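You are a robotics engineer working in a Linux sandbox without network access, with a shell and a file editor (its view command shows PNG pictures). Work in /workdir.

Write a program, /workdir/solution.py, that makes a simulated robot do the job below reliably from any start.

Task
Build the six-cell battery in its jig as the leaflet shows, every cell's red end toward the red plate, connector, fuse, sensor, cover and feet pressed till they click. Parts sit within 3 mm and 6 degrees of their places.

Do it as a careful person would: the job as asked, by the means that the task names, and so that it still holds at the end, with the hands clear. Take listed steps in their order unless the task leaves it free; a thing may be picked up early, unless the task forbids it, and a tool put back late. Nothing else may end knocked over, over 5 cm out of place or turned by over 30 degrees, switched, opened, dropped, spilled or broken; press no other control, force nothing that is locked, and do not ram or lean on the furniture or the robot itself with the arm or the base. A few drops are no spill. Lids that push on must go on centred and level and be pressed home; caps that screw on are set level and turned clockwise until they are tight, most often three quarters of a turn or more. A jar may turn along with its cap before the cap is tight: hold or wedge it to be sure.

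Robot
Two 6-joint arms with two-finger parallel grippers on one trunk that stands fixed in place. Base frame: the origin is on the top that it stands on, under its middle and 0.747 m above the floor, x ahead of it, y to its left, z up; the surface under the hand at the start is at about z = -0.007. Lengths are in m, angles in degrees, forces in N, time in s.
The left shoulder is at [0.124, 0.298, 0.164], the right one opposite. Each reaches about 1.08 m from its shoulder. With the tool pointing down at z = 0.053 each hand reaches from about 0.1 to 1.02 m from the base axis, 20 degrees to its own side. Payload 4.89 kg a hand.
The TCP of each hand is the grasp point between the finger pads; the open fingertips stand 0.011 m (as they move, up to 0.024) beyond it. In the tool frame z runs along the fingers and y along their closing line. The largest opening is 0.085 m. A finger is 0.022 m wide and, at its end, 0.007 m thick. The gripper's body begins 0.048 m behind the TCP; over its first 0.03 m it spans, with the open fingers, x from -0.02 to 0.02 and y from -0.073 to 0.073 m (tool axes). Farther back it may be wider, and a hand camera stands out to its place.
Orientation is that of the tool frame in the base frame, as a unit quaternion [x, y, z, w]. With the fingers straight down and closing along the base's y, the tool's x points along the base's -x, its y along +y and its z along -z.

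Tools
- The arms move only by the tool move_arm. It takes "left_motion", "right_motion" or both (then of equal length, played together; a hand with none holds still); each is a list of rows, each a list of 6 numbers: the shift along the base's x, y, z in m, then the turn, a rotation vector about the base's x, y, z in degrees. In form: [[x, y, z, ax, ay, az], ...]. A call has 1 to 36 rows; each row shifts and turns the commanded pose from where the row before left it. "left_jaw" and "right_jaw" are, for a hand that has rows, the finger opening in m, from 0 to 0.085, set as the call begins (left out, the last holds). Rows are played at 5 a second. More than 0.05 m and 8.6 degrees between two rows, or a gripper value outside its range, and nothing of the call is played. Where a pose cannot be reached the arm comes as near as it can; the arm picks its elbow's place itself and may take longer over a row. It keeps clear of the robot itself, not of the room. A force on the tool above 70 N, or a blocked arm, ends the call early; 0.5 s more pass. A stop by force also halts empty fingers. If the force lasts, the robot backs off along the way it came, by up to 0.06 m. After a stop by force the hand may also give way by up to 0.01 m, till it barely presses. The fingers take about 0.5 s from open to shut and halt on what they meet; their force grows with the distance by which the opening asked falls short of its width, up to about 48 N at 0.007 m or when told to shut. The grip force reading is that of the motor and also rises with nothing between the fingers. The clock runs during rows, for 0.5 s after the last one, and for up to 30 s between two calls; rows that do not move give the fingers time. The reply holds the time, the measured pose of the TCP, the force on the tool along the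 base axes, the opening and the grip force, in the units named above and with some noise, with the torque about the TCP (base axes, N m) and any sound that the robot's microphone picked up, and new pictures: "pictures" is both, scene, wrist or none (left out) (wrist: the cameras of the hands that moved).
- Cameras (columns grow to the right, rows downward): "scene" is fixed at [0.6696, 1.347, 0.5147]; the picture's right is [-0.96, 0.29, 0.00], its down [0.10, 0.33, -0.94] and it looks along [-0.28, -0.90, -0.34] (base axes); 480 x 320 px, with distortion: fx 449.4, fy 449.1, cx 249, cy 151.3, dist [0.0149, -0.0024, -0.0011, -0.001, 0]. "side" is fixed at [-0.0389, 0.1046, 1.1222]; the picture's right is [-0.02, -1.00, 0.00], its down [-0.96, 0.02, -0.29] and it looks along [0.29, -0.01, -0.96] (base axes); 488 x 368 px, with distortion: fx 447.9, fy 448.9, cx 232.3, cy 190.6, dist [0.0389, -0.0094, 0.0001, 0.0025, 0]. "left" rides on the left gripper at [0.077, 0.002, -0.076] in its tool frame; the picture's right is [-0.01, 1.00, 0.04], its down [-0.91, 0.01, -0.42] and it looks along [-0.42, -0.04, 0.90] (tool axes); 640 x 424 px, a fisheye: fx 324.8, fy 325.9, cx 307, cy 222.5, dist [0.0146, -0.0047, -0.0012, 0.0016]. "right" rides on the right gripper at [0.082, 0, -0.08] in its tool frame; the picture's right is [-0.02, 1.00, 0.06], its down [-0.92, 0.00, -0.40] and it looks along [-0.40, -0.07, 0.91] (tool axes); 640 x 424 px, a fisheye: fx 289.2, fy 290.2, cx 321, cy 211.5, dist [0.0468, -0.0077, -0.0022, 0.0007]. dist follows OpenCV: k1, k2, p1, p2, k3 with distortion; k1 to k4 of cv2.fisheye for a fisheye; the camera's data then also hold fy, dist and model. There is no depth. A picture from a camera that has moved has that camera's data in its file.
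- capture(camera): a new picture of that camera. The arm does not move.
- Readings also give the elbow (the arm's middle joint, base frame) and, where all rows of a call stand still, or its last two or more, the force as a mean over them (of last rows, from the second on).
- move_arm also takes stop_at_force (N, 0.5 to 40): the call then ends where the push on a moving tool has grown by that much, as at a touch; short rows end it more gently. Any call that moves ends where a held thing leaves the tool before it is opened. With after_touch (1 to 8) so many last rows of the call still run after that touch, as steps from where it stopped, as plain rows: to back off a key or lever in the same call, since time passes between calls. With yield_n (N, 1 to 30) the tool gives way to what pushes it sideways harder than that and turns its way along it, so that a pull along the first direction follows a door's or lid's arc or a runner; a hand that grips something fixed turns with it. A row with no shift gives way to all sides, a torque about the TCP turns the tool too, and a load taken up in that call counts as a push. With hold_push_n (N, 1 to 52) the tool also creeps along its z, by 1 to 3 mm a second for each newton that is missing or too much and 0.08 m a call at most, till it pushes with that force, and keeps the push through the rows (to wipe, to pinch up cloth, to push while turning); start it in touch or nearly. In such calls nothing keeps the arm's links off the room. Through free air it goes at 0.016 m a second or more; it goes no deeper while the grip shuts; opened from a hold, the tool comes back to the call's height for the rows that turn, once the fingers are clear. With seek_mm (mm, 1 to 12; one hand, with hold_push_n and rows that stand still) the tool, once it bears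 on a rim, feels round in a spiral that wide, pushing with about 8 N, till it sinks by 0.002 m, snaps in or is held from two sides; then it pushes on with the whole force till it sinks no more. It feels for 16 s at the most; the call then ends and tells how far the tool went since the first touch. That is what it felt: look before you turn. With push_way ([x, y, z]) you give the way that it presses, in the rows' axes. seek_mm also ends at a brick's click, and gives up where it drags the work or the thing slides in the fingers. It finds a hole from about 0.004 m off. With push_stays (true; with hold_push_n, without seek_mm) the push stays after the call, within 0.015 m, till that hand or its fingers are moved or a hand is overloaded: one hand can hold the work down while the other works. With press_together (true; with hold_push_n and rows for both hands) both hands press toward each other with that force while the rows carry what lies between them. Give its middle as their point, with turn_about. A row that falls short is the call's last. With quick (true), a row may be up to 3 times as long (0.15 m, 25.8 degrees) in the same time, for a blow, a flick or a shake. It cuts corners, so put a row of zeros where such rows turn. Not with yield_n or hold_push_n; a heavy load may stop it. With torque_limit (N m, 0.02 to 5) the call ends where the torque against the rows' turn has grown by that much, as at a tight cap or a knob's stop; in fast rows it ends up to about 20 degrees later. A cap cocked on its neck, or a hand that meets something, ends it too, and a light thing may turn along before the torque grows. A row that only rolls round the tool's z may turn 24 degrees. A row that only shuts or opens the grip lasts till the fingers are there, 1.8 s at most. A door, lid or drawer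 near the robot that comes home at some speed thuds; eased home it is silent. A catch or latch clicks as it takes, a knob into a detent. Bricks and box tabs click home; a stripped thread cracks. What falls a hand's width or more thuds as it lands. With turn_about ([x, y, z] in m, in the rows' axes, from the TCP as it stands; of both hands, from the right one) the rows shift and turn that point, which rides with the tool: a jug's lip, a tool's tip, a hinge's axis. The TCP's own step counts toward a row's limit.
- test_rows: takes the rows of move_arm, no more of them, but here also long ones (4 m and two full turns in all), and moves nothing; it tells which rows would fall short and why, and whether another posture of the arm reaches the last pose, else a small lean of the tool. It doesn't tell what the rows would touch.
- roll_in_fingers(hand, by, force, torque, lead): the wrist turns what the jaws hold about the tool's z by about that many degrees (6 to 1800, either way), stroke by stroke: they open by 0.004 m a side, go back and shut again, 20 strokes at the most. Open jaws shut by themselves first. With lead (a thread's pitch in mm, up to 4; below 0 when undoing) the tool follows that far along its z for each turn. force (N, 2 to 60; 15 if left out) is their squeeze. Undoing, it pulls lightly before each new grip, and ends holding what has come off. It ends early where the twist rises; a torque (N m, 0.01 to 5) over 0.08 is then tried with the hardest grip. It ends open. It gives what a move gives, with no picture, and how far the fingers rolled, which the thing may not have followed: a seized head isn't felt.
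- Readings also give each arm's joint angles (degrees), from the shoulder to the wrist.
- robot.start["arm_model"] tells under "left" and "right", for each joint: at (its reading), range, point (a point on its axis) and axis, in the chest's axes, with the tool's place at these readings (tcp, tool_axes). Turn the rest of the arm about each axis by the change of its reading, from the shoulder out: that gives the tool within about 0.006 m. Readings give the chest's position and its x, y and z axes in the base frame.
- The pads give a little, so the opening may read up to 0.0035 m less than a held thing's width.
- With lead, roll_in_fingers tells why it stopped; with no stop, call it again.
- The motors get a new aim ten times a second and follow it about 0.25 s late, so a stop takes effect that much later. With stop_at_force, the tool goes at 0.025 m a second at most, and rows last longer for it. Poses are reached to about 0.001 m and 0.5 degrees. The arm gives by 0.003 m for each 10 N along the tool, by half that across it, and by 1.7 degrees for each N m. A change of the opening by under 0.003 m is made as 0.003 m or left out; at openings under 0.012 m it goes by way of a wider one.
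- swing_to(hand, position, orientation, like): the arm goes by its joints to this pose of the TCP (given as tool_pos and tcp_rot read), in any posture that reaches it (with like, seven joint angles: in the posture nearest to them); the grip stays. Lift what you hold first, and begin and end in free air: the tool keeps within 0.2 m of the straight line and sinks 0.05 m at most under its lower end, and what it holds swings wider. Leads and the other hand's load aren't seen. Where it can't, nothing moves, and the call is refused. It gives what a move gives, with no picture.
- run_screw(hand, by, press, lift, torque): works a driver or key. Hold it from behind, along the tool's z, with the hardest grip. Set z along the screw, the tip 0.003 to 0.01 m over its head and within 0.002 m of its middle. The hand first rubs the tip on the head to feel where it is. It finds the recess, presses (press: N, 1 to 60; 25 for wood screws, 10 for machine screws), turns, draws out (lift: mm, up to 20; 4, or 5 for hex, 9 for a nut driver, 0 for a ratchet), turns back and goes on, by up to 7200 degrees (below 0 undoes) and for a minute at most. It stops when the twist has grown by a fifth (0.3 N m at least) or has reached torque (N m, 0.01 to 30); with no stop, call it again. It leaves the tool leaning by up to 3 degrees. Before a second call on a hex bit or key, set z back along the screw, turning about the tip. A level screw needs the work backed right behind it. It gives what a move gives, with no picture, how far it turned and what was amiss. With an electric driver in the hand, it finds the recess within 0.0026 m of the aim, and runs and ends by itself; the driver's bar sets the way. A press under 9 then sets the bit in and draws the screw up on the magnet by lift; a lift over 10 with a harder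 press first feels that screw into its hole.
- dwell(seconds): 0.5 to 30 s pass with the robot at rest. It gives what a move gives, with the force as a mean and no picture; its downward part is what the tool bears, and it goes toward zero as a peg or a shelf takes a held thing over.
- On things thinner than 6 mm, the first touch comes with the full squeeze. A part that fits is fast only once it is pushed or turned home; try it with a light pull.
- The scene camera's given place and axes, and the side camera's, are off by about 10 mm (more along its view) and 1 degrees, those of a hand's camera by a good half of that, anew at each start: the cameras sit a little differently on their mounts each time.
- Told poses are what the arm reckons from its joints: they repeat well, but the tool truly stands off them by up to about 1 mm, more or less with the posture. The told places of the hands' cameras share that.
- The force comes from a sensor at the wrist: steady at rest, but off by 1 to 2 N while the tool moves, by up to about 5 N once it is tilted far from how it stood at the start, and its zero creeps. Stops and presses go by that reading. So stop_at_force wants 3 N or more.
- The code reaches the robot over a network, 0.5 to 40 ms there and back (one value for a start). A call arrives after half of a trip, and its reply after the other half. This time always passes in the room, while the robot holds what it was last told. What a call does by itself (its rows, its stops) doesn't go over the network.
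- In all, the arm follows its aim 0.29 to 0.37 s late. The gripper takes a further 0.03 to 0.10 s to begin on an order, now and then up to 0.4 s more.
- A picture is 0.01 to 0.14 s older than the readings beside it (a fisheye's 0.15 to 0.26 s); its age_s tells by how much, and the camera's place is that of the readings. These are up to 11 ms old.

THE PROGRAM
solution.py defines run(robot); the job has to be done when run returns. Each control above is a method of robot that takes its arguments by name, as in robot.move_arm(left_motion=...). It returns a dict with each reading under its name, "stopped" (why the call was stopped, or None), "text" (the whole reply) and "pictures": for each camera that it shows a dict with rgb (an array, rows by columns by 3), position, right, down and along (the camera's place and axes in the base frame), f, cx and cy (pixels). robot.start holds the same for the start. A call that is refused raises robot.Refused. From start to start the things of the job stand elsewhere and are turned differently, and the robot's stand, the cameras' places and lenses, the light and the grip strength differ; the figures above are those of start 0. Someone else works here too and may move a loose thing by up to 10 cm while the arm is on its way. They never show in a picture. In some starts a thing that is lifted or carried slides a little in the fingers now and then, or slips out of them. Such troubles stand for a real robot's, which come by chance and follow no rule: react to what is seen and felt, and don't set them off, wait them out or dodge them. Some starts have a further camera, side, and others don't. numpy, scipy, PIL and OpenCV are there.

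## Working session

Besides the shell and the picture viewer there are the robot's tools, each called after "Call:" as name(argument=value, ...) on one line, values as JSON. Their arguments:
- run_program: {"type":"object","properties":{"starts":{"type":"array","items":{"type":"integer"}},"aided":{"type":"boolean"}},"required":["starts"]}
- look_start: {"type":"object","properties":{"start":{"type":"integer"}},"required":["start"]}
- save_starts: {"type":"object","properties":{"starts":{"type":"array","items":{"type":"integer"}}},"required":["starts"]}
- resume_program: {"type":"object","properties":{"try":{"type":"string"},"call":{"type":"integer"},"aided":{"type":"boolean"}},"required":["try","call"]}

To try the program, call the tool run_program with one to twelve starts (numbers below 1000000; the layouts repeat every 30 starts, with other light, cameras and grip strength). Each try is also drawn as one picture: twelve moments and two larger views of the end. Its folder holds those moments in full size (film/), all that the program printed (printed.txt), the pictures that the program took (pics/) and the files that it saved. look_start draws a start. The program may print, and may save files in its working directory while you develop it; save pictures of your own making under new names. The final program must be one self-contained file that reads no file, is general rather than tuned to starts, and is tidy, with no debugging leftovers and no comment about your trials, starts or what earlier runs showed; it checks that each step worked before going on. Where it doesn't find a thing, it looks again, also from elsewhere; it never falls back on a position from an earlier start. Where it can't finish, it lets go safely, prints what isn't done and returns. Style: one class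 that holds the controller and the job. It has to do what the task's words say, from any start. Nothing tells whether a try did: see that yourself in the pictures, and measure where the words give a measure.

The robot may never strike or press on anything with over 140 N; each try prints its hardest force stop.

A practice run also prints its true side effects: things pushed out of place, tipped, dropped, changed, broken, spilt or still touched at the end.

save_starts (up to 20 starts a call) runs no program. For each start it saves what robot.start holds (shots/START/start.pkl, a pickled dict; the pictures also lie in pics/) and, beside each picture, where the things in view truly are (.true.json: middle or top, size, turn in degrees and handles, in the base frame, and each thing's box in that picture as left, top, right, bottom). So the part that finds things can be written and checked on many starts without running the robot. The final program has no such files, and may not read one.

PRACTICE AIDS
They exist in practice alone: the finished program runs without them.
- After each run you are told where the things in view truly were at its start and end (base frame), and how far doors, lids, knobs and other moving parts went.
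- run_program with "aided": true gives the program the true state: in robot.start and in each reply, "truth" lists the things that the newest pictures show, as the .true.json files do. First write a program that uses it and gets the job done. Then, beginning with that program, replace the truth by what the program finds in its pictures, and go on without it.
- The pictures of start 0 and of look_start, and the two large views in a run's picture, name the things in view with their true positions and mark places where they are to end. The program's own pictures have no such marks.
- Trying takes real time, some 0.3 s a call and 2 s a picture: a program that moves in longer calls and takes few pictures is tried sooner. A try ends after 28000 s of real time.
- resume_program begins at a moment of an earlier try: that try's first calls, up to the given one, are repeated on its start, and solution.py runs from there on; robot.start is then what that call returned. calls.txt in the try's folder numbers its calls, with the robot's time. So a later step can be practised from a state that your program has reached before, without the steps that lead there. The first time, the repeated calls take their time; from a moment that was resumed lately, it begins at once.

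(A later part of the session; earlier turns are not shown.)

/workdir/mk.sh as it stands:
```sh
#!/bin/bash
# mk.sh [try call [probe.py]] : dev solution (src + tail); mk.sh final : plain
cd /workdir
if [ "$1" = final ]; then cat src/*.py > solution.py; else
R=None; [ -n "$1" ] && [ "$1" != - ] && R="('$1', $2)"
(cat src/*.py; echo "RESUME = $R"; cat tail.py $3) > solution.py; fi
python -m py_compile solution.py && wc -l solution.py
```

```bash
cd /workdir && cat src/e_robot.py
```

```text
# ---------------------------------------------------------------- the controller and the job

SURVEY = ((-84, 0.3), (-62, 0.36), (-36, 0.36), (-10, 0.36), (16, 0.36), (42, 0.36), (68, 0.36))
SLIDING = (3, 3, 0.01, 0.01, 0.01, 4)
TRAVEL_HEIGHT, STEEPEST = 0.042, -0.44
TOUCH_FORCE, ENTRY_FORCE, LIGHT_PUSH, HARDEST_PUSH = 4.5, 8, 12, 58
PECKS = np.array([(0, 0), (1.4, 0), (-1.4, 0), (0, 1.2), (0, -1.2), (2.8, 0), (-2.8, 0), (1.5, 1.3), (-1.5, -1.3), (1.5, -1.3), (-1.5, 1.3)])
SQUEEZE, RELEASE = 0.008, 0.004


class BatteryBuilder:
    """Drives both arms and builds the battery; a step that fails raises RuntimeError and is tried anew."""

    def __init__(self, robot):
        self.robot, self.reply = robot, robot.start
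        self.chance = np.random.default_rng(0)
        self.mount = {hand: pose() for hand in SIDE}
        self.offset = {hand: np.zeros(3) for hand in SIDE}
        self.aim = {hand: self.tool(hand) for hand in SIDE}
        self.parks = {hand: tool_poses(hand, np.array(PARK_JOINTS)) for hand in SIDE}
        self.balance, self.rays, self.lens = {}, {}, {}
        self.level, self.scale, self.parts, self.failed = 0.0, 1.0, [], []
        self.boxes = [(pose((0.5, -1.12, 0)), np.array([2, 0.5, 2]))]
        self.readings, self.refused = {hand: 1 for hand in SIDE}, {hand: [] for hand in SIDE}
        self.hand, self.load, self.clicked, self.idle = "right", None, False, np.zeros(3)

    # ------------------------------------------------------------ moving

    def tool(self, hand):
        return pose(self.reply[hand + "_tool_pos"] + self.offset[hand], Rotation.from_quat(self.reply[hand + "_tcp_rot"]).as_matrix())

    def opening(self, hand):
        return self.reply[hand + "_opening"]

    def force(self):
        return np.array(self.reply[self.hand + "_contact_force"])

    def holds(self, plan):
        """Whether the fingers stand as far apart as the part that they are to hold is wide."""
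        return max(plan.width - 0.004, 0.4 * plan.width) < self.opening(plan.hand) < plan.width + 0.003

    def passable(self, hand, targets):
        """Asks the robot whether a hand can go through poses, and notes where it can't."""
        poses = rows_through(self.aim[hand], targets)[1]
        poses = poses[np.linspace(0, len(poses) - 1, min(len(poses), 37)).round().astype(int)]
        rows = [(step_between(first, second) * ROW_UNITS).tolist() for first, second in zip(poses, poses[1:])]
        text = self.robot.test_rows(**{hand + "_motion": rows})["text"] if rows else ""
        short = re.search(hand + r" hand would fall short\D*(\d+)", text)
        if short:
            self.refused[hand].append((poses[int(short[1])], self.aim[OTHER[hand]], "other arm" in text))
        return not short

    def move(self, hand, targets=(), jaw=None, rest=0, pictures="none", **options):
        """Moves a hand straight through poses; tells whether a touch that was asked for, or a click, ended the move."""
        if not self.passable(hand, targets):
            raise RuntimeError(f"the {hand} arm can't go that way")
        rows, poses = rows_through(self.aim[hand], targets)
        rows += [[0.0] * 6] * rest
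        if jaw is not None:
            options[hand + "_jaw"] = float(np.clip(jaw, 0, WIDEST))
        for first in range(-36 * ((len(rows) + 35) // 36), 0, 36):
            motion = {hand + "_motion": rows[first:first + 36 or None]}
            self.reply = self.robot.move_arm(**motion, **options, pictures=pictures if first == -36 else "none")
            click = any(sound in str(self.reply.get("heard")) for sound in ("click", "snap"))
            self.clicked |= click
            if self.reply["stopped"] or "out of reach" in self.reply["text"]:
                self.aim[hand], self.readings[hand] = self.tool(hand), 0
                if (click or "stop_at_force" in options) and self.reply["stopped"] and (not self.load or self.holds(self.load)):
                    return True
                raise RuntimeError(f"the {hand} arm stopped short: {self.reply['stopped']}")
        self.aim[hand] = poses[-1]
        return False

    def room(self, hand, tools, other, opening=WIDEST, load=None, low=False):
        """For each tool pose, the room left to the robot, the bench and what stands on it; low poses may near the bench."""
        links, bulk = arm_state(hand, tools, opening)[1][:, 3:], LINK_BULK[3:]
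        gaps = [robot_clearance(hand, tools, other, opening) - 0.004]
        if self.refused[hand]:
            own, others, crowded = map(np.array, zip(*self.refused[hand]))
            apart = np.maximum(posture_gap(hand, tools, own), 0.5 * crowded * posture_gap(OTHER[hand], other, others))
            gaps.append((apart.min(1) - 3) * MM)
        if load:
            half = load.part.kind.model.half
            cargo = placed(np.reshape(tools, (-1, 4, 4)) @ load.held, CORNERS * half).reshape(-1, 2, 4, 3).swapaxes(1, 2)
            links, bulk = np.hstack([links, cargo]), np.r_[bulk, [0] * 4]
            bodies = np.hstack([POST, arm_state(hand, self.aim[hand])[1][:, :1], arm_state(OTHER[hand], other)[1]])
            gaps.append(link_gaps(cargo, bulk[-4:], bodies, np.r_[POST_BULK, LINK_BULK[0], LINK_BULK]).min((1, 2)))
        points = np.linspace(links[:, :, 0], links[:, :, 1], 4)
        gaps += [(box_gap(points, *box) - bulk).min((0, 2)) for box in self.boxes]
        heights = points[..., 2] - bulk - self.level
        gaps.append(heights[..., :4].min((0, 2)) - 0.03 if low else heights.min((0, 2)) - TRAVEL_HEIGHT)
        return np.min(gaps, 0)

    def best_room(self, hand, tools, **details):
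        """The room at each tool pose once the other arm has made way."""
        room = np.full(len(tools), -1.0)
        for park in self.parks[OTHER[hand]]:
            tight = room < 0.01
            if tight.any():
                room[tight] = np.maximum(room[tight], self.room(hand, tools[tight], park, **details))
        return room

    def route(self, hand, goal, other, **details):
        """A free path for one arm while the other stands at a pose, or None."""
        start = self.aim[hand]
        least = min(0, self.room(hand, start, other, **details)[0] - MM)
        apart = min(ARMS_APART, *arm_gap(hand, [start, goal], other)) - 0.004
        top = max(start[2, 3], goal[2, 3])

        def free(tools):
            return self.room(hand, tools, other, **details).min() >= least and arm_gap(hand, tools, other).min() > apart

        for attempt in range(110):
            if attempt < 5:
                stops = [shifted(end, (top - end[2, 3] + 0.008 * (attempt - 1) ** 2) * EZ) for end in (start, goal) if attempt]
            else:
                ends = arm_state(hand, [start, goal])[0]
                lure = ends[::-1] if attempt % 3 == 0 else np.array([0, 5, 112, 117, 90, 0]) + ends * [1, 0, 0, 0, 0, 1]
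                lure = lure + self.chance.normal(0, min(attempt / 2, 20), (2, 6))
                stops = tool_poses(hand, ends + self.chance.uniform(0, 1, (2, 6)) * (lure - ends))
                stops[:, 2, 3] = np.minimum(stops[:, 2, 3], top + (0.0006 if details.get("load") else 0.004) * attempt)
            stops = [start, *stops, goal]
            if free(stops):
                path = np.concatenate([arc(hand, a, b) for a, b in zip(stops, stops[1:]) if b is goal or not np.allclose(a, b)])
                if free(path):
                    return path
        return None

    def clear_way(self, hand, goal, opening):
        """A path to a pose, once the other arm has been parked out of its way; or None."""
        other, busy = OTHER[hand], self.load and self.load.hand != hand
        details = {"opening": opening, "load": None if busy else self.load}
        parks = [] if busy else list(self.parks[other])
        parks.insert(0 if hand == self.hand else len(parks), self.aim[other])
        parks.sort(key=lambda park: -min(ARMS_APART, *arm_gap(hand, [goal, shifted(goal, -0.05 * EZ)], park)))
        for park, _ in itertools.product(parks, range(2)):
            stays = posture_gap(other, park, self.aim[other]) < 0.5
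            if self.room(hand, goal, park, **details)[0] < 0 or not stays and self.room(other, park, goal)[0] < 0:
                continue
            away = [] if stays else self.route(other, park, self.aim[hand])
            path = None if away is None else self.route(hand, goal, park, **details)
            if path is not None and self.passable(other, away):
                self.move(other, away)
                if self.passable(hand, path):
                    return path
        return None

    def go(self, hand, goal, jaw=None, **options):
        """Takes a hand through free air to a pose; if it is in the other arm's way, it first draws back."""
        opening = self.opening(hand) if jaw is None else jaw
        path = self.clear_way(hand, goal, opening)
        if path is None and not self.load and self.best_room(hand, goal[None], opening=opening)[0] > 0:
            back = self.clear_way(hand, self.parks[hand][1], opening)
            if back is not None:
                self.move(hand, back)
                path = self.clear_way(hand, goal, opening)
        if path is None:
            raise RuntimeError(f"there is no free way for the {hand} arm")
        self.hand = hand
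        self.move(hand, path, jaw, **options)

    def lower(self, goal, before=0.004, beyond=0.0, force=TOUCH_FORCE):
        """Feels down to a pose, slowly at the end; returns how far above it the hand touched, or None."""
        hand, self.idle = self.hand, self.force()
        heights = np.r_[np.arange(min(before, (self.aim[hand] - goal)[2, 3]), -beyond, -1.2 * MM), -beyond]
        if not self.move(hand, shifted(goal, heights[:, None] * EZ), stop_at_force=force, rest=2):
            return None
        touch = (self.tool(hand) - goal)[2, 3]
        self.aim[hand], self.readings[hand] = shifted(goal, touch * EZ), 1
        return touch

    def bear_down(self, goal, limit, floor):
        """From a touch, pushes straight down over a pose till a click, a force or a height above it; returns the height reached."""
        hand = self.hand
        for count in range(30):
            miss, force = step_between(self.tool(hand), goal), self.force() - self.idle
            if self.clicked or force[2] > limit or -miss[2] * MM < floor:
                break
            rocking = (-1) ** count * (force[2] > 45) * goal[:3, 1]
            step = np.r_[np.clip(0.6 * miss[:2] + 0.1 * force[:2], -0.8, 0.8), -2.4 if force[2] < 20 else -1.6, 0.6 * miss[3:] + rocking]
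            self.move(hand, nudged(self.aim[hand], np.outer((1 / 3, 2 / 3, 1), step)))
        self.move(hand, [self.tool(hand)])
        return -miss[2] * MM

    def rise(self, height, **options):
        self.move(self.hand, [shifted(self.aim[self.hand], height * EZ)], **options)

    def hovering(self, tools, hanging=0.0):
        """The poses raised, and drawn back if they lean, till fingers and what hangs that far below them can travel."""
        lowest = tools[..., 2, 3] + 0.024 * tools[..., 2, 2] - 0.011 * np.abs(tools[..., 2, 0]) - 0.045 * np.abs(tools[..., 2, 1])
        rise = np.maximum(self.level + TRAVEL_HEIGHT + 0.01 + hanging - lowest, 0.025)
        return shifted(tools, rise[..., None] * EZ - tools[..., :3, 2] * (0.04, 0.04, 0))

    # ------------------------------------------------------------ looking

    def picture(self, goal=None, hand=None, jaw=None):
        """A view from a hand, at a pose that it first goes to or where it stands."""
        hand = hand or self.hand
        if goal is None:
            self.move(hand, rest=2, pictures="wrist")
        else:
            self.go(hand, goal, jaw, rest=2, pictures="wrist")
        self.readings[hand] = min(self.readings[hand] + 1, 6)
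        self.aim[hand] = nudged(self.aim[hand], step_between(self.aim[hand], self.tool(hand)) / self.readings[hand])
        shot = self.reply["pictures"][hand]
        axes = Rotation.from_matrix(np.stack([shot["right"], shot["down"], shot["along"]], 1)).as_matrix()
        told = pose(shot["position"] + self.offset[hand], axes)
        view = Record(hand=hand, told=told, image=np.float32(shot["rgb"]), focal=np.array([shot["f"], shot["fy"]]),
                      centre=np.array([shot["cx"], shot["cy"]]), distortion=shot["dist"], opening=self.opening(hand),
                      tool=told @ inverse(self.lens[hand]) if hand in self.lens else self.tool(hand), other=self.tool(OTHER[hand]))
        return frame_view(view, self.mount[hand])

    def look(self, spot, side=None, slant=28, distance=0.17, hands=tuple(SIDE)):
        """A view of a spot, from about that slant and distance and, where it can be, from that side."""
        options = []
        for hand, farther in itertools.product(hands, (0, 0.04, 0.1)):
            axes = np.array([turn(EZ, way) @ turn(EY, lean) @ turn(EX, roll) @ DOWN
                             for way in range(0, 360, 20) for lean in (-20, -8, 0, 12, 24) for roll in (-18, 0, 18)])
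            tools = pose(spot - axes @ placed(self.lens[hand], (distance + farther) * unit(np.array([0, -0.12, 1]))), axes)
            eyes = (tools @ self.lens[hand])[:, :3, 3]
            rays, (joints, links) = unit(eyes - spot), arm_state(hand, tools)
            screens = np.hstack([links[:, :3], np.broadcast_to(POST, links[:, :3].shape)])
            gap = (segment_gap(eyes[:, None], spot + 0.02 * rays[:, None], screens[:, :, 0], screens[:, :, 1]) - np.r_[LINK_BULK[:3], POST_BULK]).min(1)
            cost = (np.abs(joints - arm_state(hand, self.aim[hand])[0]).max(1) / 150 + 1.2 * (hand != self.hand) + 25 * farther
                    + np.abs(np.degrees(np.arccos(rays[:, 2])) - slant) / 12 + np.abs(tools[:, 2, 1]) + 200 * np.maximum(0.02 - gap, 0))
            if side is not None:
                cost += np.abs(wrapped(heading(rays) - side)) / 25
            free = self.best_room(hand, tools) > 0.006
            options += zip(cost[free], itertools.repeat(hand), tools[free])
        for _, hand, goal in sorted(options, key=lambda option: option[0])[:40:8]:
            with contextlib.suppress(RuntimeError):
                return self.picture(goal, hand, WIDEST)
        raise RuntimeError("no hand can look there")

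    def sweep(self, hand, stops, shift):
        """Views from an arm that swings round its base."""
        views = []
        for pan, reach in stops:
            way = SIDE[hand] * (pan + shift)
            for nearer in (0, 0.04, 0.08):
                place = BASE[hand] * [1, 1, 0] + turn(EZ, way) @ EX * (reach - nearer) + 0.26 * EZ
                with contextlib.suppress(RuntimeError):
                    views.append(self.picture(pose(place, turn(EZ, way + SIDE[hand] * 90) @ turn(EY, 15) @ DOWN), hand, WIDEST))
                    break
        return views

    def survey(self, shift, stops=SURVEY):
        """Views of the whole bench, from a sweep of each arm."""
        first = min(SIDE, key=lambda hand: SIDE[hand] * self.aim[hand][1, 3])
        return self.sweep(first, stops, shift) + self.sweep(OTHER[first], stops, shift)
```

```bash
cd /workdir && cat src/h_plan.py
```

```text
    # ------------------------------------------------------------ planning

    def relief(self, skip=None):
        """The heights of the bench and of all parts but one."""
        relief = self.ground.copy()
        for part in self.parts:
            if part is not skip:
                stamp(relief, part.kind.model, part.frame)
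        return relief

    def fitted(self, name=None):
        return [part for part in self.parts if name in (part.kind.name, None) and part.seat is not None]

    def free_seats(self, kind):
        return sorted(set(range(len(kind.seats))) - {part.seat for part in self.fitted(kind.name)})

    def seat_pose(self, kind, seat):
        shell = self.fitted("shell")
        return (shell[0].frame if shell else shifted(self.jig, kind.model.half[2] * EZ)) @ kind.seats[seat]

    def seat_under(self, part):
        """The free seat in whose mouth a loose part already stands the right way round, or None."""
        for seat, twin in itertools.product(self.free_seats(part.kind), part.kind.twins):
            miss = step_between(self.seat_pose(part.kind, seat) @ pose(axes=twin), part.frame)
            if (np.abs(miss) < (2.5, 2.5, 9, 10, 10, 23 if part.kind.name == "foot" else 6)).all():
                return seat
        return None

    def free_spots(self, part, relief):
        """Some places on the bare table, with room round them, that both arms reach with ease."""
        space = cv2.distanceTransform(np.uint8((relief < self.level + MM) & (self.paint == TABLE)), cv2.DIST_L2, 3) * MM
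        spots = placed(self.jig, lattice((-0.45, 0.45), (-0.26, 0.3), -JIG_HEIGHT, 0.01))
        reaches = np.array([np.linalg.norm((spots - BASE[hand])[:, :2], axis=1) for hand in SIDE])
        spare = under(space, spots) - part.kind.model.half[0]
        merit = (np.minimum(spare, 0.05) - 0.4 * np.abs(reaches - reaches.clip(0.36, 0.7)).sum(0)
                 - 0.6 * np.maximum(0.2 - np.linalg.norm(spots[:, :2], axis=1), 0) - (spare < 0.008))
        chosen = []
        while len(chosen) < 5:
            chosen.append(spots[merit.argmax()])
            merit[np.linalg.norm(spots - chosen[-1], axis=1) < 0.07] -= 0.5
        return chosen

    def picks(self, kind, frame, reliefs):
        """The ways to take a part at a pose, as (hand, indices of grasps, their merits, opening)."""
        grasps = kind.grasps
        tools = frame @ grasps.frames
        for width, slack in itertools.product(np.unique(grasps.widths), (0.012, 0.006)):
            opening = min(width + slack, WIDEST)
            index = np.flatnonzero((grasps.widths == width) & (opening > width + 0.0015) & (tools[:, 2, 2] < STEEPEST) & (np.abs(tools[:, 2, 1]) < 0.5))
            near, wide = (headroom(relief, tools[index], gripper_points(width, opening)) for relief in reliefs)
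            merits = (grasps.merits[index] - 1.2 * tools[index, 2, 2] + 60 * np.minimum(near, 0.0025)
                      + 60 * np.clip(wide, -0.004, 0) + 40 * slack)
            index, merits = index[near > 0.6 * MM], merits[near > 0.6 * MM]
            if len(index):
                keys = np.c_[grasps.groups[index], (tools[index, :3, 3] / 0.005).round()]
                _, some, spread = np.unique(keys, return_index=True, return_inverse=True, axis=0)
                for hand in SIDE:
                    ease = self.ease(hand, tools[index[some]], opening)[spread.ravel()]
                    doubt = sum(0.15 + 0.4 * (np.abs(tools[index] - tried).max((1, 2)) < 0.2) for who, tried in self.failed if who == hand)
                    yield hand, index[ease > -1], (merits + ease - doubt)[ease > -1], opening

    def ease(self, hand, tools, opening):
        """How much low tool poses suit an arm; -1 where it can't get there and away again."""
        room = np.minimum(self.best_room(hand, tools, opening=opening, low=True), self.best_room(hand, self.hovering(tools, 0.015), opening=opening))
        reach = np.linalg.norm(tools[:, :3, 3] - BASE[hand], axis=1)
        return np.where(room > 0.002, 25 * np.minimum(room, 0.01) - 0.3 * reach - np.maximum(reach - 0.8, 0) + 0.03 * (hand == self.hand), -1)

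    def transfers(self, part, picks, goals, relief, seat):
        """The ways to bring a part to any of some goals, best first."""
        kind, found = part.kind, []
        longest_drop = 0.3 * MM if seat is None else 0.012 if kind.name == "cell" else 0.003
        twins = pose(axes=np.array(kind.twins if seat is not None or len(kind.twins) < 3 else [np.eye(3)]))
        for hand, index, merits, opening in picks:
            if not len(index):
                continue
            width, options = kind.grasps.widths[index[0]], []
            points = gripper_points(width, width + RELEASE)
            for rank, (goal, twin) in enumerate(itertools.product(goals, twins)):
                tools = goal @ twin @ kind.grasps.frames[index]
                able = np.flatnonzero(tools[:, 2, 2] < (STEEPEST if seat is None else -0.9 if kind.model.half[0] < 0.1 else -0.68))
                drops = np.maximum(MM - headroom(relief, tools[able], points), 0)
                total = merits[able] - 70 * drops - (1 if seat is None else 6) * (1 + tools[able, 2, 2]) - 0.3 * rank / len(goals) / len(twins)
                order = np.argsort(-total)
                order = order[drops[order] < longest_drop]
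                for best in order[np.unique(kind.grasps.groups[index[able[order]]], return_index=True)[1]]:
                    options.append(Record(part=part, hand=hand, grasp=kind.grasps.frames[index[able[best]]], width=width, opening=opening,
                                          goal=goal @ twin, twin=twin, seat=seat, merit=total[best], taker=None))
            options = sorted(options, key=lambda option: -option.merit)[:400]
            if options:
                ease = self.ease(hand, np.array([option.goal @ option.grasp for option in options]), width + RELEASE)
                found += [altered(option, merit=option.merit + each) for option, each in zip(options, ease) if each > -1]
        return sorted(found, key=lambda option: -option.merit)

    def plan(self, part, frame, stages=(0, 1, 2)):
        """The next move for a part: to its seat (0), else upright (1) or lying (2) onto a free spot; or None."""
        kind, relief = part.kind, self.relief(part)
        reliefs = widened(relief, 2), widened(relief, 5)
        picks = list(self.picks(kind, frame, reliefs))
        for stage in stages:
            if stage == 0 and kind.name == "board" and frame[2, 2] < 0.5:
                options = self.hand_overs(part, frame, relief)
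            elif stage == 0:
                seat = self.seat_under(altered(part, frame=frame)) or self.free_seats(kind)[0]
                options = self.transfers(part, picks, [self.seat_pose(kind, seat)], widened(relief, 1), seat)
            else:
                rest = kind.rests[min(stage, len(kind.rests)) - 1]
                goals = [pose(spot, turn(EZ, way) @ rest) for spot in self.free_spots(part, relief) for way in range(0, 360, 30)]
                options = self.transfers(part, picks, self.settled(kind.model, np.array(goals)), reliefs[1], None)
            for option in options[:60:6]:
                if stage < 2 or self.plan(part, option.goal, (1, 0)):
                    return option
        return None

    def hand_overs(self, part, frame, relief):
        """At most one way to take the lying board by its long edges, near an end, and pass it to the other hand."""
        kind, (length, _, height) = part.kind, part.kind.model.half
        levelling = pose(axes=turn(EX, np.degrees(np.arctan2(frame[2, 2], frame[2, 1]))))
        ends, shares, leans, depths = np.array(list(itertools.product((1, -1), (0.75, 0.55, 0.95), (0, 20, 40), np.arange(1.7, 5, 0.2) * MM))).T
        axes = turn(np.outer(-ends * leans, EZ)) @ turn(EX, 90) @ turn(np.outer(90 - 90 * ends, EZ))
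        corners = np.outer(ends * shares * length, EX) - np.outer(depths - np.sin(np.radians(leans)) * PAD_WIDTH / 2, EY)
        edges = Record(frames=pose(corners - tip_reach(2 * height) * axes[:, :, 2], axes), widths=np.full(len(ends), 2 * height),
                       merits=400 * depths - leans / 30 - np.abs(shares - 0.75), groups=ends + leans)
        gives = [(merit, hand, edges.frames[each], opening)
                 for hand, index, merits, opening in self.picks(altered(kind, grasps=edges), frame @ levelling, (widened(relief, 2), widened(relief, 5)))
                 for each, merit in zip(index, merits)]
        meetings = np.array([pose(spot + 0.085 * EZ, turn(EZ, way) @ turn(EX, roll))
                             for spot in self.free_spots(part, relief) for way in range(0, 360, 15) for roll in (35, 45, 55)])
        for _, hand, grasp, opening in sorted(gives, key=lambda give: -give[0])[:60:4]:
            frames, away = kind.grasps.frames, -np.sign(grasp[0, 3])
            index = np.flatnonzero((frames[:, 2, 2] < -0.99) & (frames[:, 0, 0] * away > 0.9) & ((frames[:, 0, 3] - grasp[0, 3]) * away > 0.046))
            takes = self.transfers(part, [(OTHER[hand], index, kind.grasps.merits[index], 0.022)], [self.seat_pose(kind, 0)], widened(relief, 1), 0)
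            if takes:
                tools = {hand: meetings @ grasp, OTHER[hand]: meetings @ takes[0].grasp}
                room = np.min([self.room(each, tools[each] @ pose(back * EZ), tools[OTHER[each]], 0.03) for each in SIDE for back in (-0.03, -0.08)], 0)
                strain = sum(np.abs(arm_state(each, tools[each])[0][:, 2:] - (100, 110, 90, 0)) @ (1, 0.5, 1, 0.3) for each in SIDE)
                if room.max() > 0.008:
                    meeting = meetings[np.argmin(strain + 1000 * (room < 0.008))]
                    return [Record(part=part, hand=hand, grasp=levelling @ grasp, width=2 * height, opening=opening, seat=0,
                                   goal=meeting @ inverse(levelling), taker=altered(takes[0], grip=meeting @ takes[0].grasp))]
        return []
```

```bash
cd /workdir && ./mk.sh && cat src/g_find.py
```

```text
1975 solution.py

    # ------------------------------------------------------------ finding parts

    def settled(self, model, frames):
        """The poses, raised or lowered till the model touches the bare bench; the very rim of a step doesn't count."""
        points = placed(frames, np.vstack([model.corners, model.points]))
        return shifted(frames, (under(self.footing, points) - points[..., 2]).max(-1)[..., None] * EZ)

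    def cut_outs(self, kind, spot, views, skip=None):
        """Up to three near views of a spot from different sides, marked for a kind of part."""
        points = np.vstack([spot + CORNERS * kind.model.half.max() * [0.6, 0.6, 0], [spot] * 4])
        rays = np.array([view.camera[:3, 3] - spot for view in views])
        worth = np.array([sample(view.clear, project(view, points)).mean() ** 3 for view in views]) * rays[:, 2] / dot(rays, rays) ** 1.5
        others = [(part.kind.model, part.frame) for part in self.parts
                  if part is not skip and part.seat is None and np.linalg.norm(part.frame[:3, 3] - spot) < 0.3]
        chosen = []
        while len(chosen) < 3 and worth.max() > 0:
            chosen.append(marked(altered(views[worth.argmax()], rim=self.rim), kind.model, spot, others))
            worth *= np.minimum(np.linalg.norm(unit(rays) - unit(rays[worth.argmax()]), axis=1), 0.7)
        return chosen

    def search(self, kind, spot, views):
        """For each way in which a kind of part can rest, its likeliest rough poses near a spot."""
        model, size = kind.model, kind.model.half.max()

        def frames(values, rest):
            axes = turn(values[:, 2:3] * EZ) @ turn(values[:, 3:] @ [EX, EY]) @ rest
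            return self.settled(model, pose(spot + values[:, :2] @ [EX, EY], axes))

        found = []
        for rest in kind.rests:
            half, stride = np.abs(rest) @ model.half, 0.002 + size / 12
            values = self.chance.uniform(-1, 1, (int(100 + 6000 * size), 5)) * np.r_[0.8 * half[:2], 180, 0, 0]
            values[:, :2] = (turn(values[:, 2:3] * EZ)[:, :2, :2] @ values[:, :2, None])[..., 0]
            noise = np.r_[stride, stride, 75 * stride / size, np.minimum(0.14 / half[1::-1], 5)]
            for step in np.geomspace(1, 0.0004 / stride, int(6 + 110 * size)):
                trials = frames(values, rest)
                merit, share = pose_scores(model, trials, views)
                if step < 0.7 and share.max() < 0:
                    break
                merit -= np.abs(merit).max() * 0.015 * trials[:, 2, 3] / MM
                best = values[np.argsort(-merit)[:int(4 + 12 * step)]]
                change = self.chance.normal(0, step * noise, (80, 5)) * (self.chance.random((80, 5)) < 0.7)
                change[::5, 2] += 180
                values = np.vstack([best, self.chance.choice(best, 80) + change])
            found += [frames(values[:1], rest)[0] @ pose(axes=flip) for flip in kind.flips if (rest @ flip)[2, 2] > -0.7]
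        return found

    def levelled(self, kind, frame):
        """The nearest pose in which a part rests without leaning."""
        ups = np.array([(rest @ flip @ twin)[2] for rest in kind.rests for flip in kind.flips for twin in kind.twins])
        up = frame[:3, :3] @ ups[np.argmax(ups @ frame[2, :3])]
        return self.settled(kind.model, nudged(frame, np.r_[0, 0, 0, unit(np.cross(up, EZ)) * np.degrees(np.arccos(min(up[2], 1)))]))

    def identify(self, kind, guesses, views, hops=0):
        """The part at the best of some poses once they are fitted; hops are further guesses made round the best."""
        model, found = kind.model, []
        jumps = np.r_[np.minimum(1 + 0.1 * model.half / MM, 7), np.minimum(0.15 / model.half[[1, 0, 0]], 8)]
        for guess in list(guesses) + [None] * hops:
            if guess is None:
                guess = found[0].frame @ nudged(pose(), self.chance.normal(0, jumps) * (self.chance.random(6) < (0.8, 0.4, 0.4, 0.4, 0.3, 0.3)))
            free = self.refine(model, guess, views)
            level = self.refine(model, self.levelled(kind, free[0]), views, SLIDING)
            flat = np.ptp(under(self.ground, placed(level[0], model.points))) < MM
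            fits = [(*level, 1), (*free, 0.5 if flat else 0.75)]
            if not flat:
                fits.append((*self.refine(model, self.settled(model, free[0]), views, SLIDING), 0.92))
            for (frame, support, odds), evidence, share in zip(fits, *pose_scores(model, np.array([fit[0] for fit in fits]), views)):
                found.append(Record(kind=kind, frame=frame, evidence=evidence * support * odds, share=share, seat=None, presses=0))
            found.sort(key=lambda part: -part.evidence)
        return found[0]

    def refine(self, model, frame, views, spread=(3, 3, 1.5, 4, 4, 5), windows=(5, 3, 2)):
        """The pose with the model's edges drawn onto those of the views, and how well they agree."""
        blockers = [(part.kind.model, part.frame) for part in self.fitted() if box_gap(frame[:3, 3], part.frame, part.kind.model.half) < 0.02]
        step, support = fit_edges(lambda values: [(view, view.camera, model, nudged(frame, values), blockers) for view in views],
                                  spread, windows)
        return nudged(frame, step), support.mean()

    def sightings(self, kind, views, count, skip=None):
        """Searches the spots where the views show a kind's colour; the likeliest come first."""
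        def hint(view):
            like = np.maximum(likeness(kind.colour, view.shades), likeness(kind.colour, view.shades, SIDE_LIGHT))
            return like * np.maximum(view.odd, 0.7 * dot(view.grain, view.grain) * view.sure * view.bench)

        chart, spots = self.top_view(views, hint, self.level + 0.01)
        taken = np.full(MAP_SHAPE, -1, np.float32)
        for part in self.parts:
            if part is not skip and part.seat is None:
                stamp(taken, part.kind.model, part.frame)
        chart[widened(taken[::2, ::2], 4) > -1] = 0
        size = kind.model.half.max()
        chart = cv2.GaussianBlur(chart, (0, 0), min(size / (5 * MM), 5))
        peaks = np.flatnonzero((chart == widened(chart, int(6 + 150 * size))) & (chart > 0.06 * chart.max() + 0.005))
        peaks = peaks[np.argsort(-chart.flat[peaks])[:count]]
        for spot in spots.reshape(-1, 3)[peaks]:
            near = self.cut_outs(kind, spot, views, skip)
            yield self.identify(kind, self.search(kind, spot, near), near)

    def missing(self, name):
        return len(self.kinds[name].seats) - sum(part.kind.name == name for part in self.parts)

    def take_stock(self, views, faintest=0.12):
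        """Adds the missing parts that the views show; where kinds compete for a spot the better fit wins."""
        for names, least in ((("cover", "shell"), 0.2), (("cell",), 0.25), (("plus plate", "fuse", "sensor"), 0.3),
                             (self.kinds, 0.33), (self.kinds, faintest)):
            found = [part for name in names if self.missing(name)
                     for part in self.sightings(self.kinds[name], views, self.missing(name) + int(2 / least)) if part.share > 0.12]
            rivals = []
            for part in sorted(found, key=lambda part: -part.evidence):
                group = next((group for group in rivals if overlap(part, group[0])), None)
                if group:
                    group.append(part)
                else:
                    rivals.append([part])
            wanted = [name for name in names for _ in range(self.missing(name))]
            picks = [[next((part for part in group if part.kind.name == name), None) for group in rivals] for name in wanted]
            merits = np.array([[part.share * part.evidence / group[0].evidence if part else 0
                                for part, group in zip(row, rivals)] for row in picks], ndmin=2)
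            self.parts += [picks[row][column] for row, column in zip(*linear_sum_assignment(-merits)) if merits[row, column] > least]

    def find_again(self, part, spot):
        """Forgets where a part was, and looks for it round a spot."""
        self.parts = [other for other in self.parts if other is not part]
        first = self.look(spot, None, 12, 0.29)
        second = self.look(spot, heading(spot - first.camera[:3, 3]) + 70, 22, 0.29)
        self.take_stock([self.read(first), self.read(second)], 0.25)

    def fetch(self, name):
        """The nearest loose part of a kind; the bench is searched anew if none is known."""
        for shift in (0, 11, None):
            loose = [part for part in self.parts if part.kind.name == name and part.seat is None]
            if loose:
                return min(loose, key=lambda part: np.linalg.norm(part.frame[:3, 3] - BASE[self.hand]))
            if shift is not None:
                self.take_stock([self.read(view) for view in self.survey(shift)])
        raise RuntimeError(f"no {name} was found")

    def examine(self, part):
        """Pins a loose part down, and which way round it lies, from close views on both its long sides and on an end."""
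        kind, spot = part.kind, part.frame[:3, 3]
        side = heading(part.frame[:3, 0 if abs(part.frame[2, 0]) < 0.7 else 2]) + 90 + self.chance.uniform(-15, 15)
        side += 180 * (abs(wrapped(side - heading(self.aim[self.hand][:3, 0]))) > 90)
        end = 90 * np.sign(wrapped(heading(BASE[self.hand] - spot) - side))
        views = [self.read(self.look(spot, side + way, slant, 0.145 + 0.4 * kind.model.half[0])) for way, slant in ((0, 38), (end, 20), (180, 38))]
        views = self.cut_outs(kind, spot, views, part)
        seats = [shifted(self.seat_pose(kind, seat), proud * EZ) for seat in self.free_seats(kind) for proud in (0, 0.004, 0.008)]
        guesses = [frame for frame in [part.frame] + seats if np.linalg.norm(frame[:3, 3] - spot) < 0.03]
        found = self.identify(kind, self.search(kind, spot, views) + guesses, views, 14)
        if found.share < (0.12 if part.presses or self.seat_under(found) is None else 0.02):
            self.find_again(part, spot)
            raise RuntimeError(f"the {kind.name} wasn't where it had been seen")
        part.frame = self.right_way_round(kind, found.frame, views) if kind.sign else found.frame

    def right_way_round(self, kind, frame, views):
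        """Of the poses with the same outline, the one that puts a part's print where the views show it."""
        def clearness(flip):
            marks = [lettering(kind.sign, flip @ pose(axes=twin), view) for twin in kind.twins for view in views]
            return max([mark for mark in marks if mark is not None] + [0.9] * int(flip[2, 2] < -0.7), default=1 + 0.05 * flip[2, 2])

        best = max(frame @ pose(axes=np.array(kind.flips)), key=clearness)
        return self.identify(kind, [best], views).frame

    def confirm(self, part, view):
        """Corrects a part's pose from the hand that is about to take it."""
        kind, spot = part.kind, part.frame[:3, 3]
        views = self.cut_outs(kind, spot, [view], part)
        frame, support = self.refine(kind.model, part.frame, views, SLIDING, (6, 4, 3, 2))
        if not views or support < 0.25 or pose_scores(kind.model, frame[None], views)[1][0] < 0.08:
            self.find_again(part, spot)
            raise RuntimeError(f"the {kind.name} has moved")
        part.frame = frame
```

Call:
run_program(starts=[32,33,34,36,48,51], aided=true)

```text
start 32: the program ran to its end; ended at 1040 s after 858 calls; force stops 0; side effects: none; picture: runs/016_start32/film.png
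truly, at the start (base frame, m): battery shell middle [0.432, 0.364, 0.009], turned 52.0 degrees; minus plate middle [0.184, 0.235, 0.002], turned 50.0 degrees; link plate middle [0.34, 0.394, 0.008], turned -145.0 degrees; link plate middle [0.222, 0.158, 0.002], turned 167.0 degrees; plus plate middle [0.249, 0.42, 0.002], turned -36.0 degrees; battery cell middle [0.21, -0.053, 0.002], turned 78.0 degrees; battery cell middle [0.278, -0.09, 0.002], turned -162.0 degrees; battery cell middle [0.435, 0.112, 0.002], turned 135.0 degrees; battery cell middle [0.469, -0.43, 0.002], turned -144.0 degrees; battery cell middle [0.257, -0.369, 0.008], turned -68.0 degrees; battery cell middle [0.385, -0.467, 0.002], turned -115.0 degrees; protection board middle [0.438, -0.028, 0.002], turned 106.0 degrees; battery connector middle [0.297, -0.178, 0.003], turned -2.0 degrees; thermal fuse middle [0.11, -0.108, -0.003], turned -49.0 degrees; battery cover middle [0.318, 0.543, 0.003], turned 170.0 degrees; rubber foot middle [0.556, -0.3, 0.001], turned 104.0 degrees
truly, at the end (base frame, m): battery shell middle [0.328, 0.062, 0.012], turned -100.0 degrees; minus plate middle [0.341, 0.164, 0.014], turned -100.0 degrees; link plate middle [0.317, 0.029, 0.014], turned 80.0 degrees; link plate middle [0.329, 0.096, 0.014], turned 80.0 degrees; plus plate middle [0.305, -0.039, 0.014], turned 80.0 degrees; battery cell middle [0.21, -0.053, 0.002], turned 78.0 degrees; battery cell middle [0.278, -0.09, 0.002], turned -162.0 degrees; battery cell middle [0.435, 0.112, 0.002], turned 135.0 degrees; battery cell middle [0.469, -0.43, 0.002], turned -144.0 degrees; battery cell middle [0.257, -0.369, 0.008], turned -68.0 degrees; battery cell middle [0.385, -0.467, 0.002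], turned -115.0 degrees; protection board middle [0.356, 0.099, 0.015], turned 80.0 degrees; battery connector middle [0.346, 0.041, 0.017], turned -100.0 degrees; thermal fuse middle [0.11, -0.108, -0.003], turned -49.0 degrees; heat sensor middle [0.207, -0.456, -0.003], turned -102.0 degrees; battery cover middle [0.318, 0.543, 0.003], turned 170.0 degrees
shell: the fingers didn't close on the shell
fuse: there is no free way for the left arm
fuse: there is no free way for the left arm
fuse: there is no free way for the left arm
fuse: there is no free way for the left arm
fuse: there is no free way for the left arm
fuse: there is no free way for the left arm
fuse: there is no free way for the left arm
fuse: there is no free way for the left arm
fuse: there is no free way for the left arm
fuse: there is no free way for the left arm
fuse: there is no free way for the left arm
fuse: there is no free way for the left arm
fuse: there is no free way for the left arm
fuse: there is no free way for the left arm
fuse: there is no free way for the left arm
fuse: there is no free way for the left arm
fuse: there is no free way for the left arm
fuse: there is no free way for the left arm
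Stopping: the fuse couldn't be fitted
Not fitted: fuse, sensor, cell, cover, foot

start 33: the program ran to its end; ended at 1273 s after 1086 calls; force stops 0; side effects: none; picture: runs/016_start33/film.png
truly, at the start (base frame, m): battery shell middle [0.401, 0.31, 0.011], turned 72.0 degrees; minus plate middle [0.439, 0.03, 0.004], turned -114.0 degrees; link plate middle [0.293, 0.316, 0.01], turned 75.0 degrees; link plate middle [0.306, 0.161, 0.01], turned 89.0 degrees; plus plate middle [0.219, 0.374, 0.004], turned -66.0 degrees; battery cell middle [0.171, 0.05, 0.004], turned -131.0 degrees; battery cell middle [0.234, -0.163, 0.004], turned -176.0 degrees; battery cell middle [0.373, -0.071, 0.004], turned -60.0 degrees; battery cell middle [0.48, -0.4, 0.004], turned 169.0 degrees; battery cell middle [0.353, -0.546, 0.004], turned -15.0 degrees; battery cell middle [0.086, -0.175, 0.004], turned 97.0 degrees; protection board middle [0.295, -0.386, 0.01], turned -29.0 degrees; battery connector middle [0.349, -0.189, 0.0], turned 65.0 degrees; thermal fuse middle [0.079, -0.009, 0.0], turned 120.0 degrees; heat sensor middle [0.361, -0.302, 0.004], turned -103.0 degrees; battery cover middle [0.483, 0.186, 0.006], turned -112.0 degrees
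truly, at the end (base frame, m): battery shell middle [0.267, -0.018, 0.014], turned -104.0 degrees; minus plate middle [0.285, 0.08, 0.016], turned 76.0 degrees; link plate middle [0.269, 0.015, 0.016], turned -104.0 degrees; link plate middle [0.254, -0.049, 0.016], turned 76.0 degrees; battery cell middle [0.236, -0.079, 0.016], turned -104.0 degrees; battery cell middle [0.272, -0.02, 0.016], turned -104.0 degrees; battery cell middle [0.252, -0.015, 0.016], turned -104.0 degrees; battery cell middle [0.268, 0.05, 0.016], turned -104.0 degrees; battery cell middle [0.256, -0.084, 0.016], turned -104.0 degrees; battery cell middle [0.288, 0.045, 0.016], turned -104.0 degrees; protection board middle [0.296, 0.017, 0.016], turned -104.0 degrees; battery connector middle [0.282, -0.039, 0.018], turned -104.0 degrees; battery cover middle [0.267, -0.018, 0.022], turned -104.0 degrees; rubber foot middle [0.265, -0.107, 0.029], turned -128.0 degrees; rubber foot middle [0.307, 0.061, 0.029], turned 106.0 degrees; leaflet middle [0.553, -0.091, 0.127], turned -104.0 degrees
shell: the left arm stopped short: stopped in row 7 (left hand): the force on the tool changed by as much as was asked; the commanded pose now lies on the row's line, as far along as the tool got
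plus plate: the right arm stopped short: stopped in row 12 (right hand): the force on the tool changed by as much as was asked; the commanded pose now lies on the row's line, as far along as the tool got
sensor: the fingers didn't close on the sensor
foot: there is no free way for the left arm
foot: there is no free way for the right arm
foot: no hand can look there
The battery is built.

start 34: the program ran to its end; ended at 1117 s after 1008 calls; force stops 0; side effects: none; picture: runs/016_start34/film.png
truly, at the start (base frame, m): battery shell middle [0.483, 0.231, 0.014], turned 71.0 degrees; minus plate middle [0.44, -0.064, 0.007], turned -168.0 degrees; link plate middle [0.125, 0.143, 0.007], turned -149.0 degrees; link plate middle [0.282, 0.023, 0.013], turned -53.0 degrees; plus plate middle [0.124, 0.184, 0.007], turned -88.0 degrees; battery cell middle [0.257, -0.155, 0.008], turned 107.0 degrees; battery cell middle [0.152, -0.367, 0.008], turned 117.0 degrees; battery cell middle [0.442, -0.139, 0.008], turned -170.0 degrees; battery cell middle [0.442, -0.23, 0.008], turned -106.0 degrees; battery cell middle [0.404, -0.425, 0.014], turned 92.0 degrees; battery cell middle [0.271, -0.426, 0.014], turned -141.0 degrees; protection board middle [0.43, -0.583, 0.019], turned 115.0 degrees; battery connector middle [0.18, -0.076, 0.002], turned -2.0 degrees; thermal fuse middle [0.385, -0.538, 0.008], turned 146.0 degrees; heat sensor middle [0.393, -0.587, 0.008], turned 0.0 degrees; battery cover middle [0.371, 0.173, 0.01], turned 76.0 degrees
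truly, at the end (base frame, m): battery shell middle [0.342, -0.155, 0.019], turned -88.0 degrees; minus plate middle [0.334, -0.041, 0.021], turned 92.0 degrees; link plate middle [0.336, -0.117, 0.021], turned -88.0 degrees; link plate middle [0.338, -0.193, 0.021], turned -89.0 degrees; plus plate middle [0.34, -0.268, 0.021], turned 91.0 degrees; battery cell middle [0.348, -0.155, 0.021], turned -89.0 degrees; battery cell middle [0.346, -0.078, 0.021], turned -88.0 degrees; battery cell middle [0.327, -0.231, 0.021], turned -88.0 degrees; battery cell middle [0.325, -0.155, 0.021], turned -88.0 degrees; battery cell middle [0.323, -0.079, 0.021], turned -89.0 degrees; battery cell middle [0.351, -0.231, 0.021], turned -88.0 degrees; protection board middle [0.364, -0.107, 0.021], turned 91.0 degrees; battery connector middle [0.366, -0.173, 0.023], turned -88.0 degrees; thermal fuse middle [0.367, -0.205, 0.021], turned -88.0 degrees; heat sensor middle [0.368, -0.229, 0.021], turned -88.0 degrees; battery cover middle [0.342, -0.155, 0.028], turned -89.0 degrees
The battery is built.

start 36: the program ran to its end; ended at 3324 s after 2980 calls; force stops 1, the hardest at 70 N; side effects: none; picture: runs/016_start36/film.png
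truly, at the start (base frame, m): battery shell middle [0.41, 0.395, 0.015], turned -88.0 degrees; minus plate middle [0.461, 0.158, 0.008], turned 143.0 degrees; link plate middle [0.276, 0.475, 0.008], turned -160.0 degrees; link plate middle [0.189, 0.15, 0.008], turned -84.0 degrees; plus plate middle [0.302, 0.379, 0.014], turned 107.0 degrees; battery cell middle [0.269, -0.036, 0.012], turned -163.0 degrees; battery cell middle [0.157, -0.092, 0.008], turned -42.0 degrees; battery cell middle [0.442, 0.083, 0.008], turned 113.0 degrees; battery cell middle [0.187, -0.388, 0.008], turned 2.0 degrees; battery cell middle [0.32, -0.271, 0.014], turned 69.0 degrees; battery cell middle [0.453, 0.0, 0.008], turned -6.0 degrees; protection board middle [0.444, -0.192, 0.014], turned 68.0 degrees; battery connector middle [0.326, -0.204, 0.009], turned -25.0 degrees; thermal fuse middle [0.265, -0.273, 0.009], turned -162.0 degrees; heat sensor middle [0.247, 0.122, 0.003], turned -67.0 degrees; battery cover middle [0.604, 0.467, 0.01], turned 20.0 degrees
truly, at the end (base frame, m): battery shell middle [0.338, 0.116, 0.019], turned -101.0 degrees; minus plate middle [0.353, 0.222, 0.02], turned -101.0 degrees; link plate middle [0.34, 0.152, 0.02], turned -101.0 degrees; link plate middle [0.326, 0.082, 0.021], turned 79.0 degrees; plus plate middle [0.312, 0.013, 0.021], turned 79.0 degrees; battery cell middle [0.357, 0.185, 0.021], turned -101.0 degrees; battery cell middle [0.344, 0.115, 0.021], turned -101.0 degrees; battery cell middle [0.308, 0.05, 0.021], turned -101.0 degrees; battery cell middle [0.322, 0.119, 0.021], turned -101.0 degrees; battery cell middle [0.329, 0.045, 0.021], turned -101.0 degrees; battery cell middle [0.336, 0.189, 0.021],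 turned -101.0 degrees; protection board middle [0.368, 0.155, 0.021], turned -101.0 degrees; battery connector middle [0.356, 0.094, 0.023], turned -101.0 degrees; thermal fuse middle [0.35, 0.065, 0.02], turned 79.0 degrees; battery cover middle [0.338, 0.116, 0.027], turned -101.0 degrees; rubber foot middle [0.377, 0.203, 0.035], turned 52.0 degrees
link plate: the left arm stopped short: stopped in row 21 (left hand): the held thing left the tool; the commanded pose is now the measured one
board: the board wasn't where it had been seen
board: no board was found
board: the board wasn't where it had been seen
board: the board wasn't where it had been seen
board: the board wasn't where it had been seen
board: the board wasn't where it had been seen
board: no board was found
board: the board wasn't where it had been seen
board: no board was found
board: no board was found
fuse: the fuse didn't go into its seat
fuse: the fuse wasn't where it had been seen
fuse: the fuse didn't go into its seat
fuse: the fuse didn't go into its seat
fuse: the fuse didn't go into its seat
fuse: the fuse didn't go into its seat
cell: the left arm stopped short: stopped in row 11 (left hand): the held thing left the tool; the commanded pose is now the measured one
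cell: the left arm stopped short: stopped in row 11 (left hand): the held thing left the tool; the commanded pose is now the measured one
cell: the fingers didn't close on the cell
cell: the cell has moved
cell: the fingers didn't close on the cell
cell: the cell has moved
cell: there is no way to take the cell
The battery is built.

start 48: the program ran to its end; ended at 1989 s after 1806 calls; force stops 0; side effects: none; picture: runs/016_start48/film.png
truly, at the start (base frame, m): battery shell middle [0.395, 0.246, 0.01], turned -92.0 degrees; minus plate middle [0.086, 0.038, 0.003], turned -60.0 degrees; link plate middle [0.49, 0.395, 0.002], turned -96.0 degrees; link plate middle [0.306, 0.125, 0.009], turned 143.0 degrees; plus plate middle [0.194, 0.31, 0.003], turned 3.0 degrees; battery cell middle [0.234, -0.494, 0.01], turned 104.0 degrees; battery cell middle [0.388, -0.336, 0.01], turned -80.0 degrees; battery cell middle [0.301, -0.545, 0.004], turned -165.0 degrees; battery cell middle [0.417, -0.25, 0.01], turned 4.0 degrees; battery cell middle [0.487, -0.566, 0.004], turned 44.0 degrees; battery cell middle [0.172, -0.371, 0.007], turned -30.0 degrees; protection board middle [0.448, 0.024, 0.004], turned -79.0 degrees; battery connector middle [0.263, -0.278, 0.006], turned 111.0 degrees; thermal fuse middle [0.159, -0.491, -0.001], turned 72.0 degrees; heat sensor middle [0.338, -0.27, 0.005], turned 126.0 degrees; battery cover middle [0.554, 0.24, 0.006], turned -33.0 degrees
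truly, at the end (base frame, m): battery shell middle [0.319, -0.054, 0.014], turned -96.0 degrees; minus plate middle [0.324, 0.049, 0.016], turned 84.0 degrees; link plate middle [0.31, -0.088, 0.016], turned 84.0 degrees; link plate middle [0.317, -0.019, 0.016], turned 84.0 degrees; battery cell middle [0.303, -0.052, 0.017], turned -96.0 degrees; battery cell middle [0.331, 0.014, 0.017], turned -96.0 degrees; battery cell middle [0.296, -0.122, 0.017], turned -96.0 degrees; battery cell middle [0.324, -0.054, 0.017], turned -96.0 degrees; protection board middle [0.344, -0.014, 0.017], turned 84.0 degrees; battery connector middle [0.338, -0.073, 0.018], turned -96.0 degrees; battery cover middle [0.319, -0.054, 0.023], turned -96.0 degrees; rubber foot middle [0.362, -0.022, 0.012], turned 2.0 degrees; rubber foot middle [0.348, 0.034, 0.03], turned 100.0 degrees; leaflet middle [0.606, -0.124, 0.118], turned -93.0 degrees
shell: the shell didn't go into its seat
link plate: the left arm stopped short: stopped in row 5 (left hand): the held thing left the tool; the commanded pose is now the measured one
link plate: the left arm stopped short: stopped in row 11 (left hand): the held thing left the tool; the commanded pose is now the measured one
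board: the right arm stopped short: stopped in row 2 (right hand): the held thing left the tool; the commanded pose is now the measured one
cell: the right arm can't go that way
cell: the left arm can't go that way
cell: the right arm can't go that way
cell: the left arm can't go that way
cell: the cell isn't home in its seat
foot: the foot wasn't where it had been seen
foot: there is no way to take the foot
foot: there is no way to take the foot
foot: there is no way to take the foot
foot: there is no way to take the foot
foot: there is no way to take the foot
foot: there is no way to take the foot
foot: there is no way to take the foot
foot: there is no way to take the foot
foot: there is no way to take the foot
foot: there is no way to take the foot
foot: there is no way to take the foot
foot: there is no way to take the foot
foot: there is no way to take the foot
foot: there is no way to take the foot
foot: there is no way to take the foot
foot: there is no way to take the foot
foot: there is no way to take the foot
foot: there is no way to take the foot
foot: there is no way to take the foot
foot: there is no way to take the foot
Stopping: the foot couldn't be fitted
Not fitted: foot

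start 51: the program ran to its end; ended at 1289 s after 1123 calls; force stops 0; side effects: none; picture: runs/016_start51/film.png
truly, at the start (base frame, m): battery shell middle [0.357, 0.258, 0.009], turned -88.0 degrees; minus plate middle [0.241, 0.067, 0.002], turned 142.0 degrees; link plate middle [0.174, 0.337, 0.002], turned -91.0 degrees; link plate middle [0.209, -0.091, 0.002], turned -17.0 degrees; plus plate middle [0.199, 0.377, 0.002], turned -141.0 degrees; battery cell middle [0.183, -0.471, 0.008], turned -1.0 degrees; battery cell middle [0.267, -0.585, 0.002], turned 137.0 degrees; battery cell middle [0.285, -0.359, 0.008], turned -79.0 degrees; battery cell middle [0.366, -0.527, 0.006], turned -91.0 degrees; battery cell middle [0.431, -0.285, 0.008], turned -23.0 degrees; battery cell middle [0.503, -0.356, 0.002], turned -48.0 degrees; protection board middle [0.452, 0.041, 0.002], turned 145.0 degrees; battery connector middle [0.132, -0.171, -0.003], turned 55.0 degrees; thermal fuse middle [0.569, -0.325, -0.003], turned -1.0 degrees; heat sensor middle [0.246, -0.377, 0.003], turned -1.0 degrees; battery cover middle [0.489, 0.314, 0.005], turned -104.0 degrees
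truly, at the end (base frame, m): battery shell middle [0.308, -0.053, 0.012], turned -95.0 degrees; minus plate middle [0.312, 0.049, 0.014], turned 85.0 degrees; link plate middle [0.3, -0.086, 0.014], turned 85.0 degrees; battery cell middle [0.287, -0.119, 0.014], turned -95.0 degrees; battery cell middle [0.307, -0.121, 0.014], turned -95.0 degrees; battery cell middle [0.314, -0.053, 0.014], turned -95.0 degrees; battery cell middle [0.299, 0.016, 0.014], turned -95.0 degrees; battery cell middle [0.319, 0.014, 0.014], turned -95.0 degrees; battery cell middle [0.293, -0.052, 0.014], turned -95.0 degrees; protection board middle [0.332, -0.013, 0.014], turned -95.0 degrees; battery connector middle [0.327, -0.072, 0.016], turned 85.0 degrees; battery cover middle [0.308, -0.053, 0.02], turned -95.0 degrees; rubber foot middle [0.321, -0.143, 0.028], turned -155.0 degrees; rubber foot middle [0.337, 0.034, 0.028], turned -67.0 degrees; leaflet middle [0.6, -0.079, 0.116], turned -99.0 degrees
The battery is built.
```

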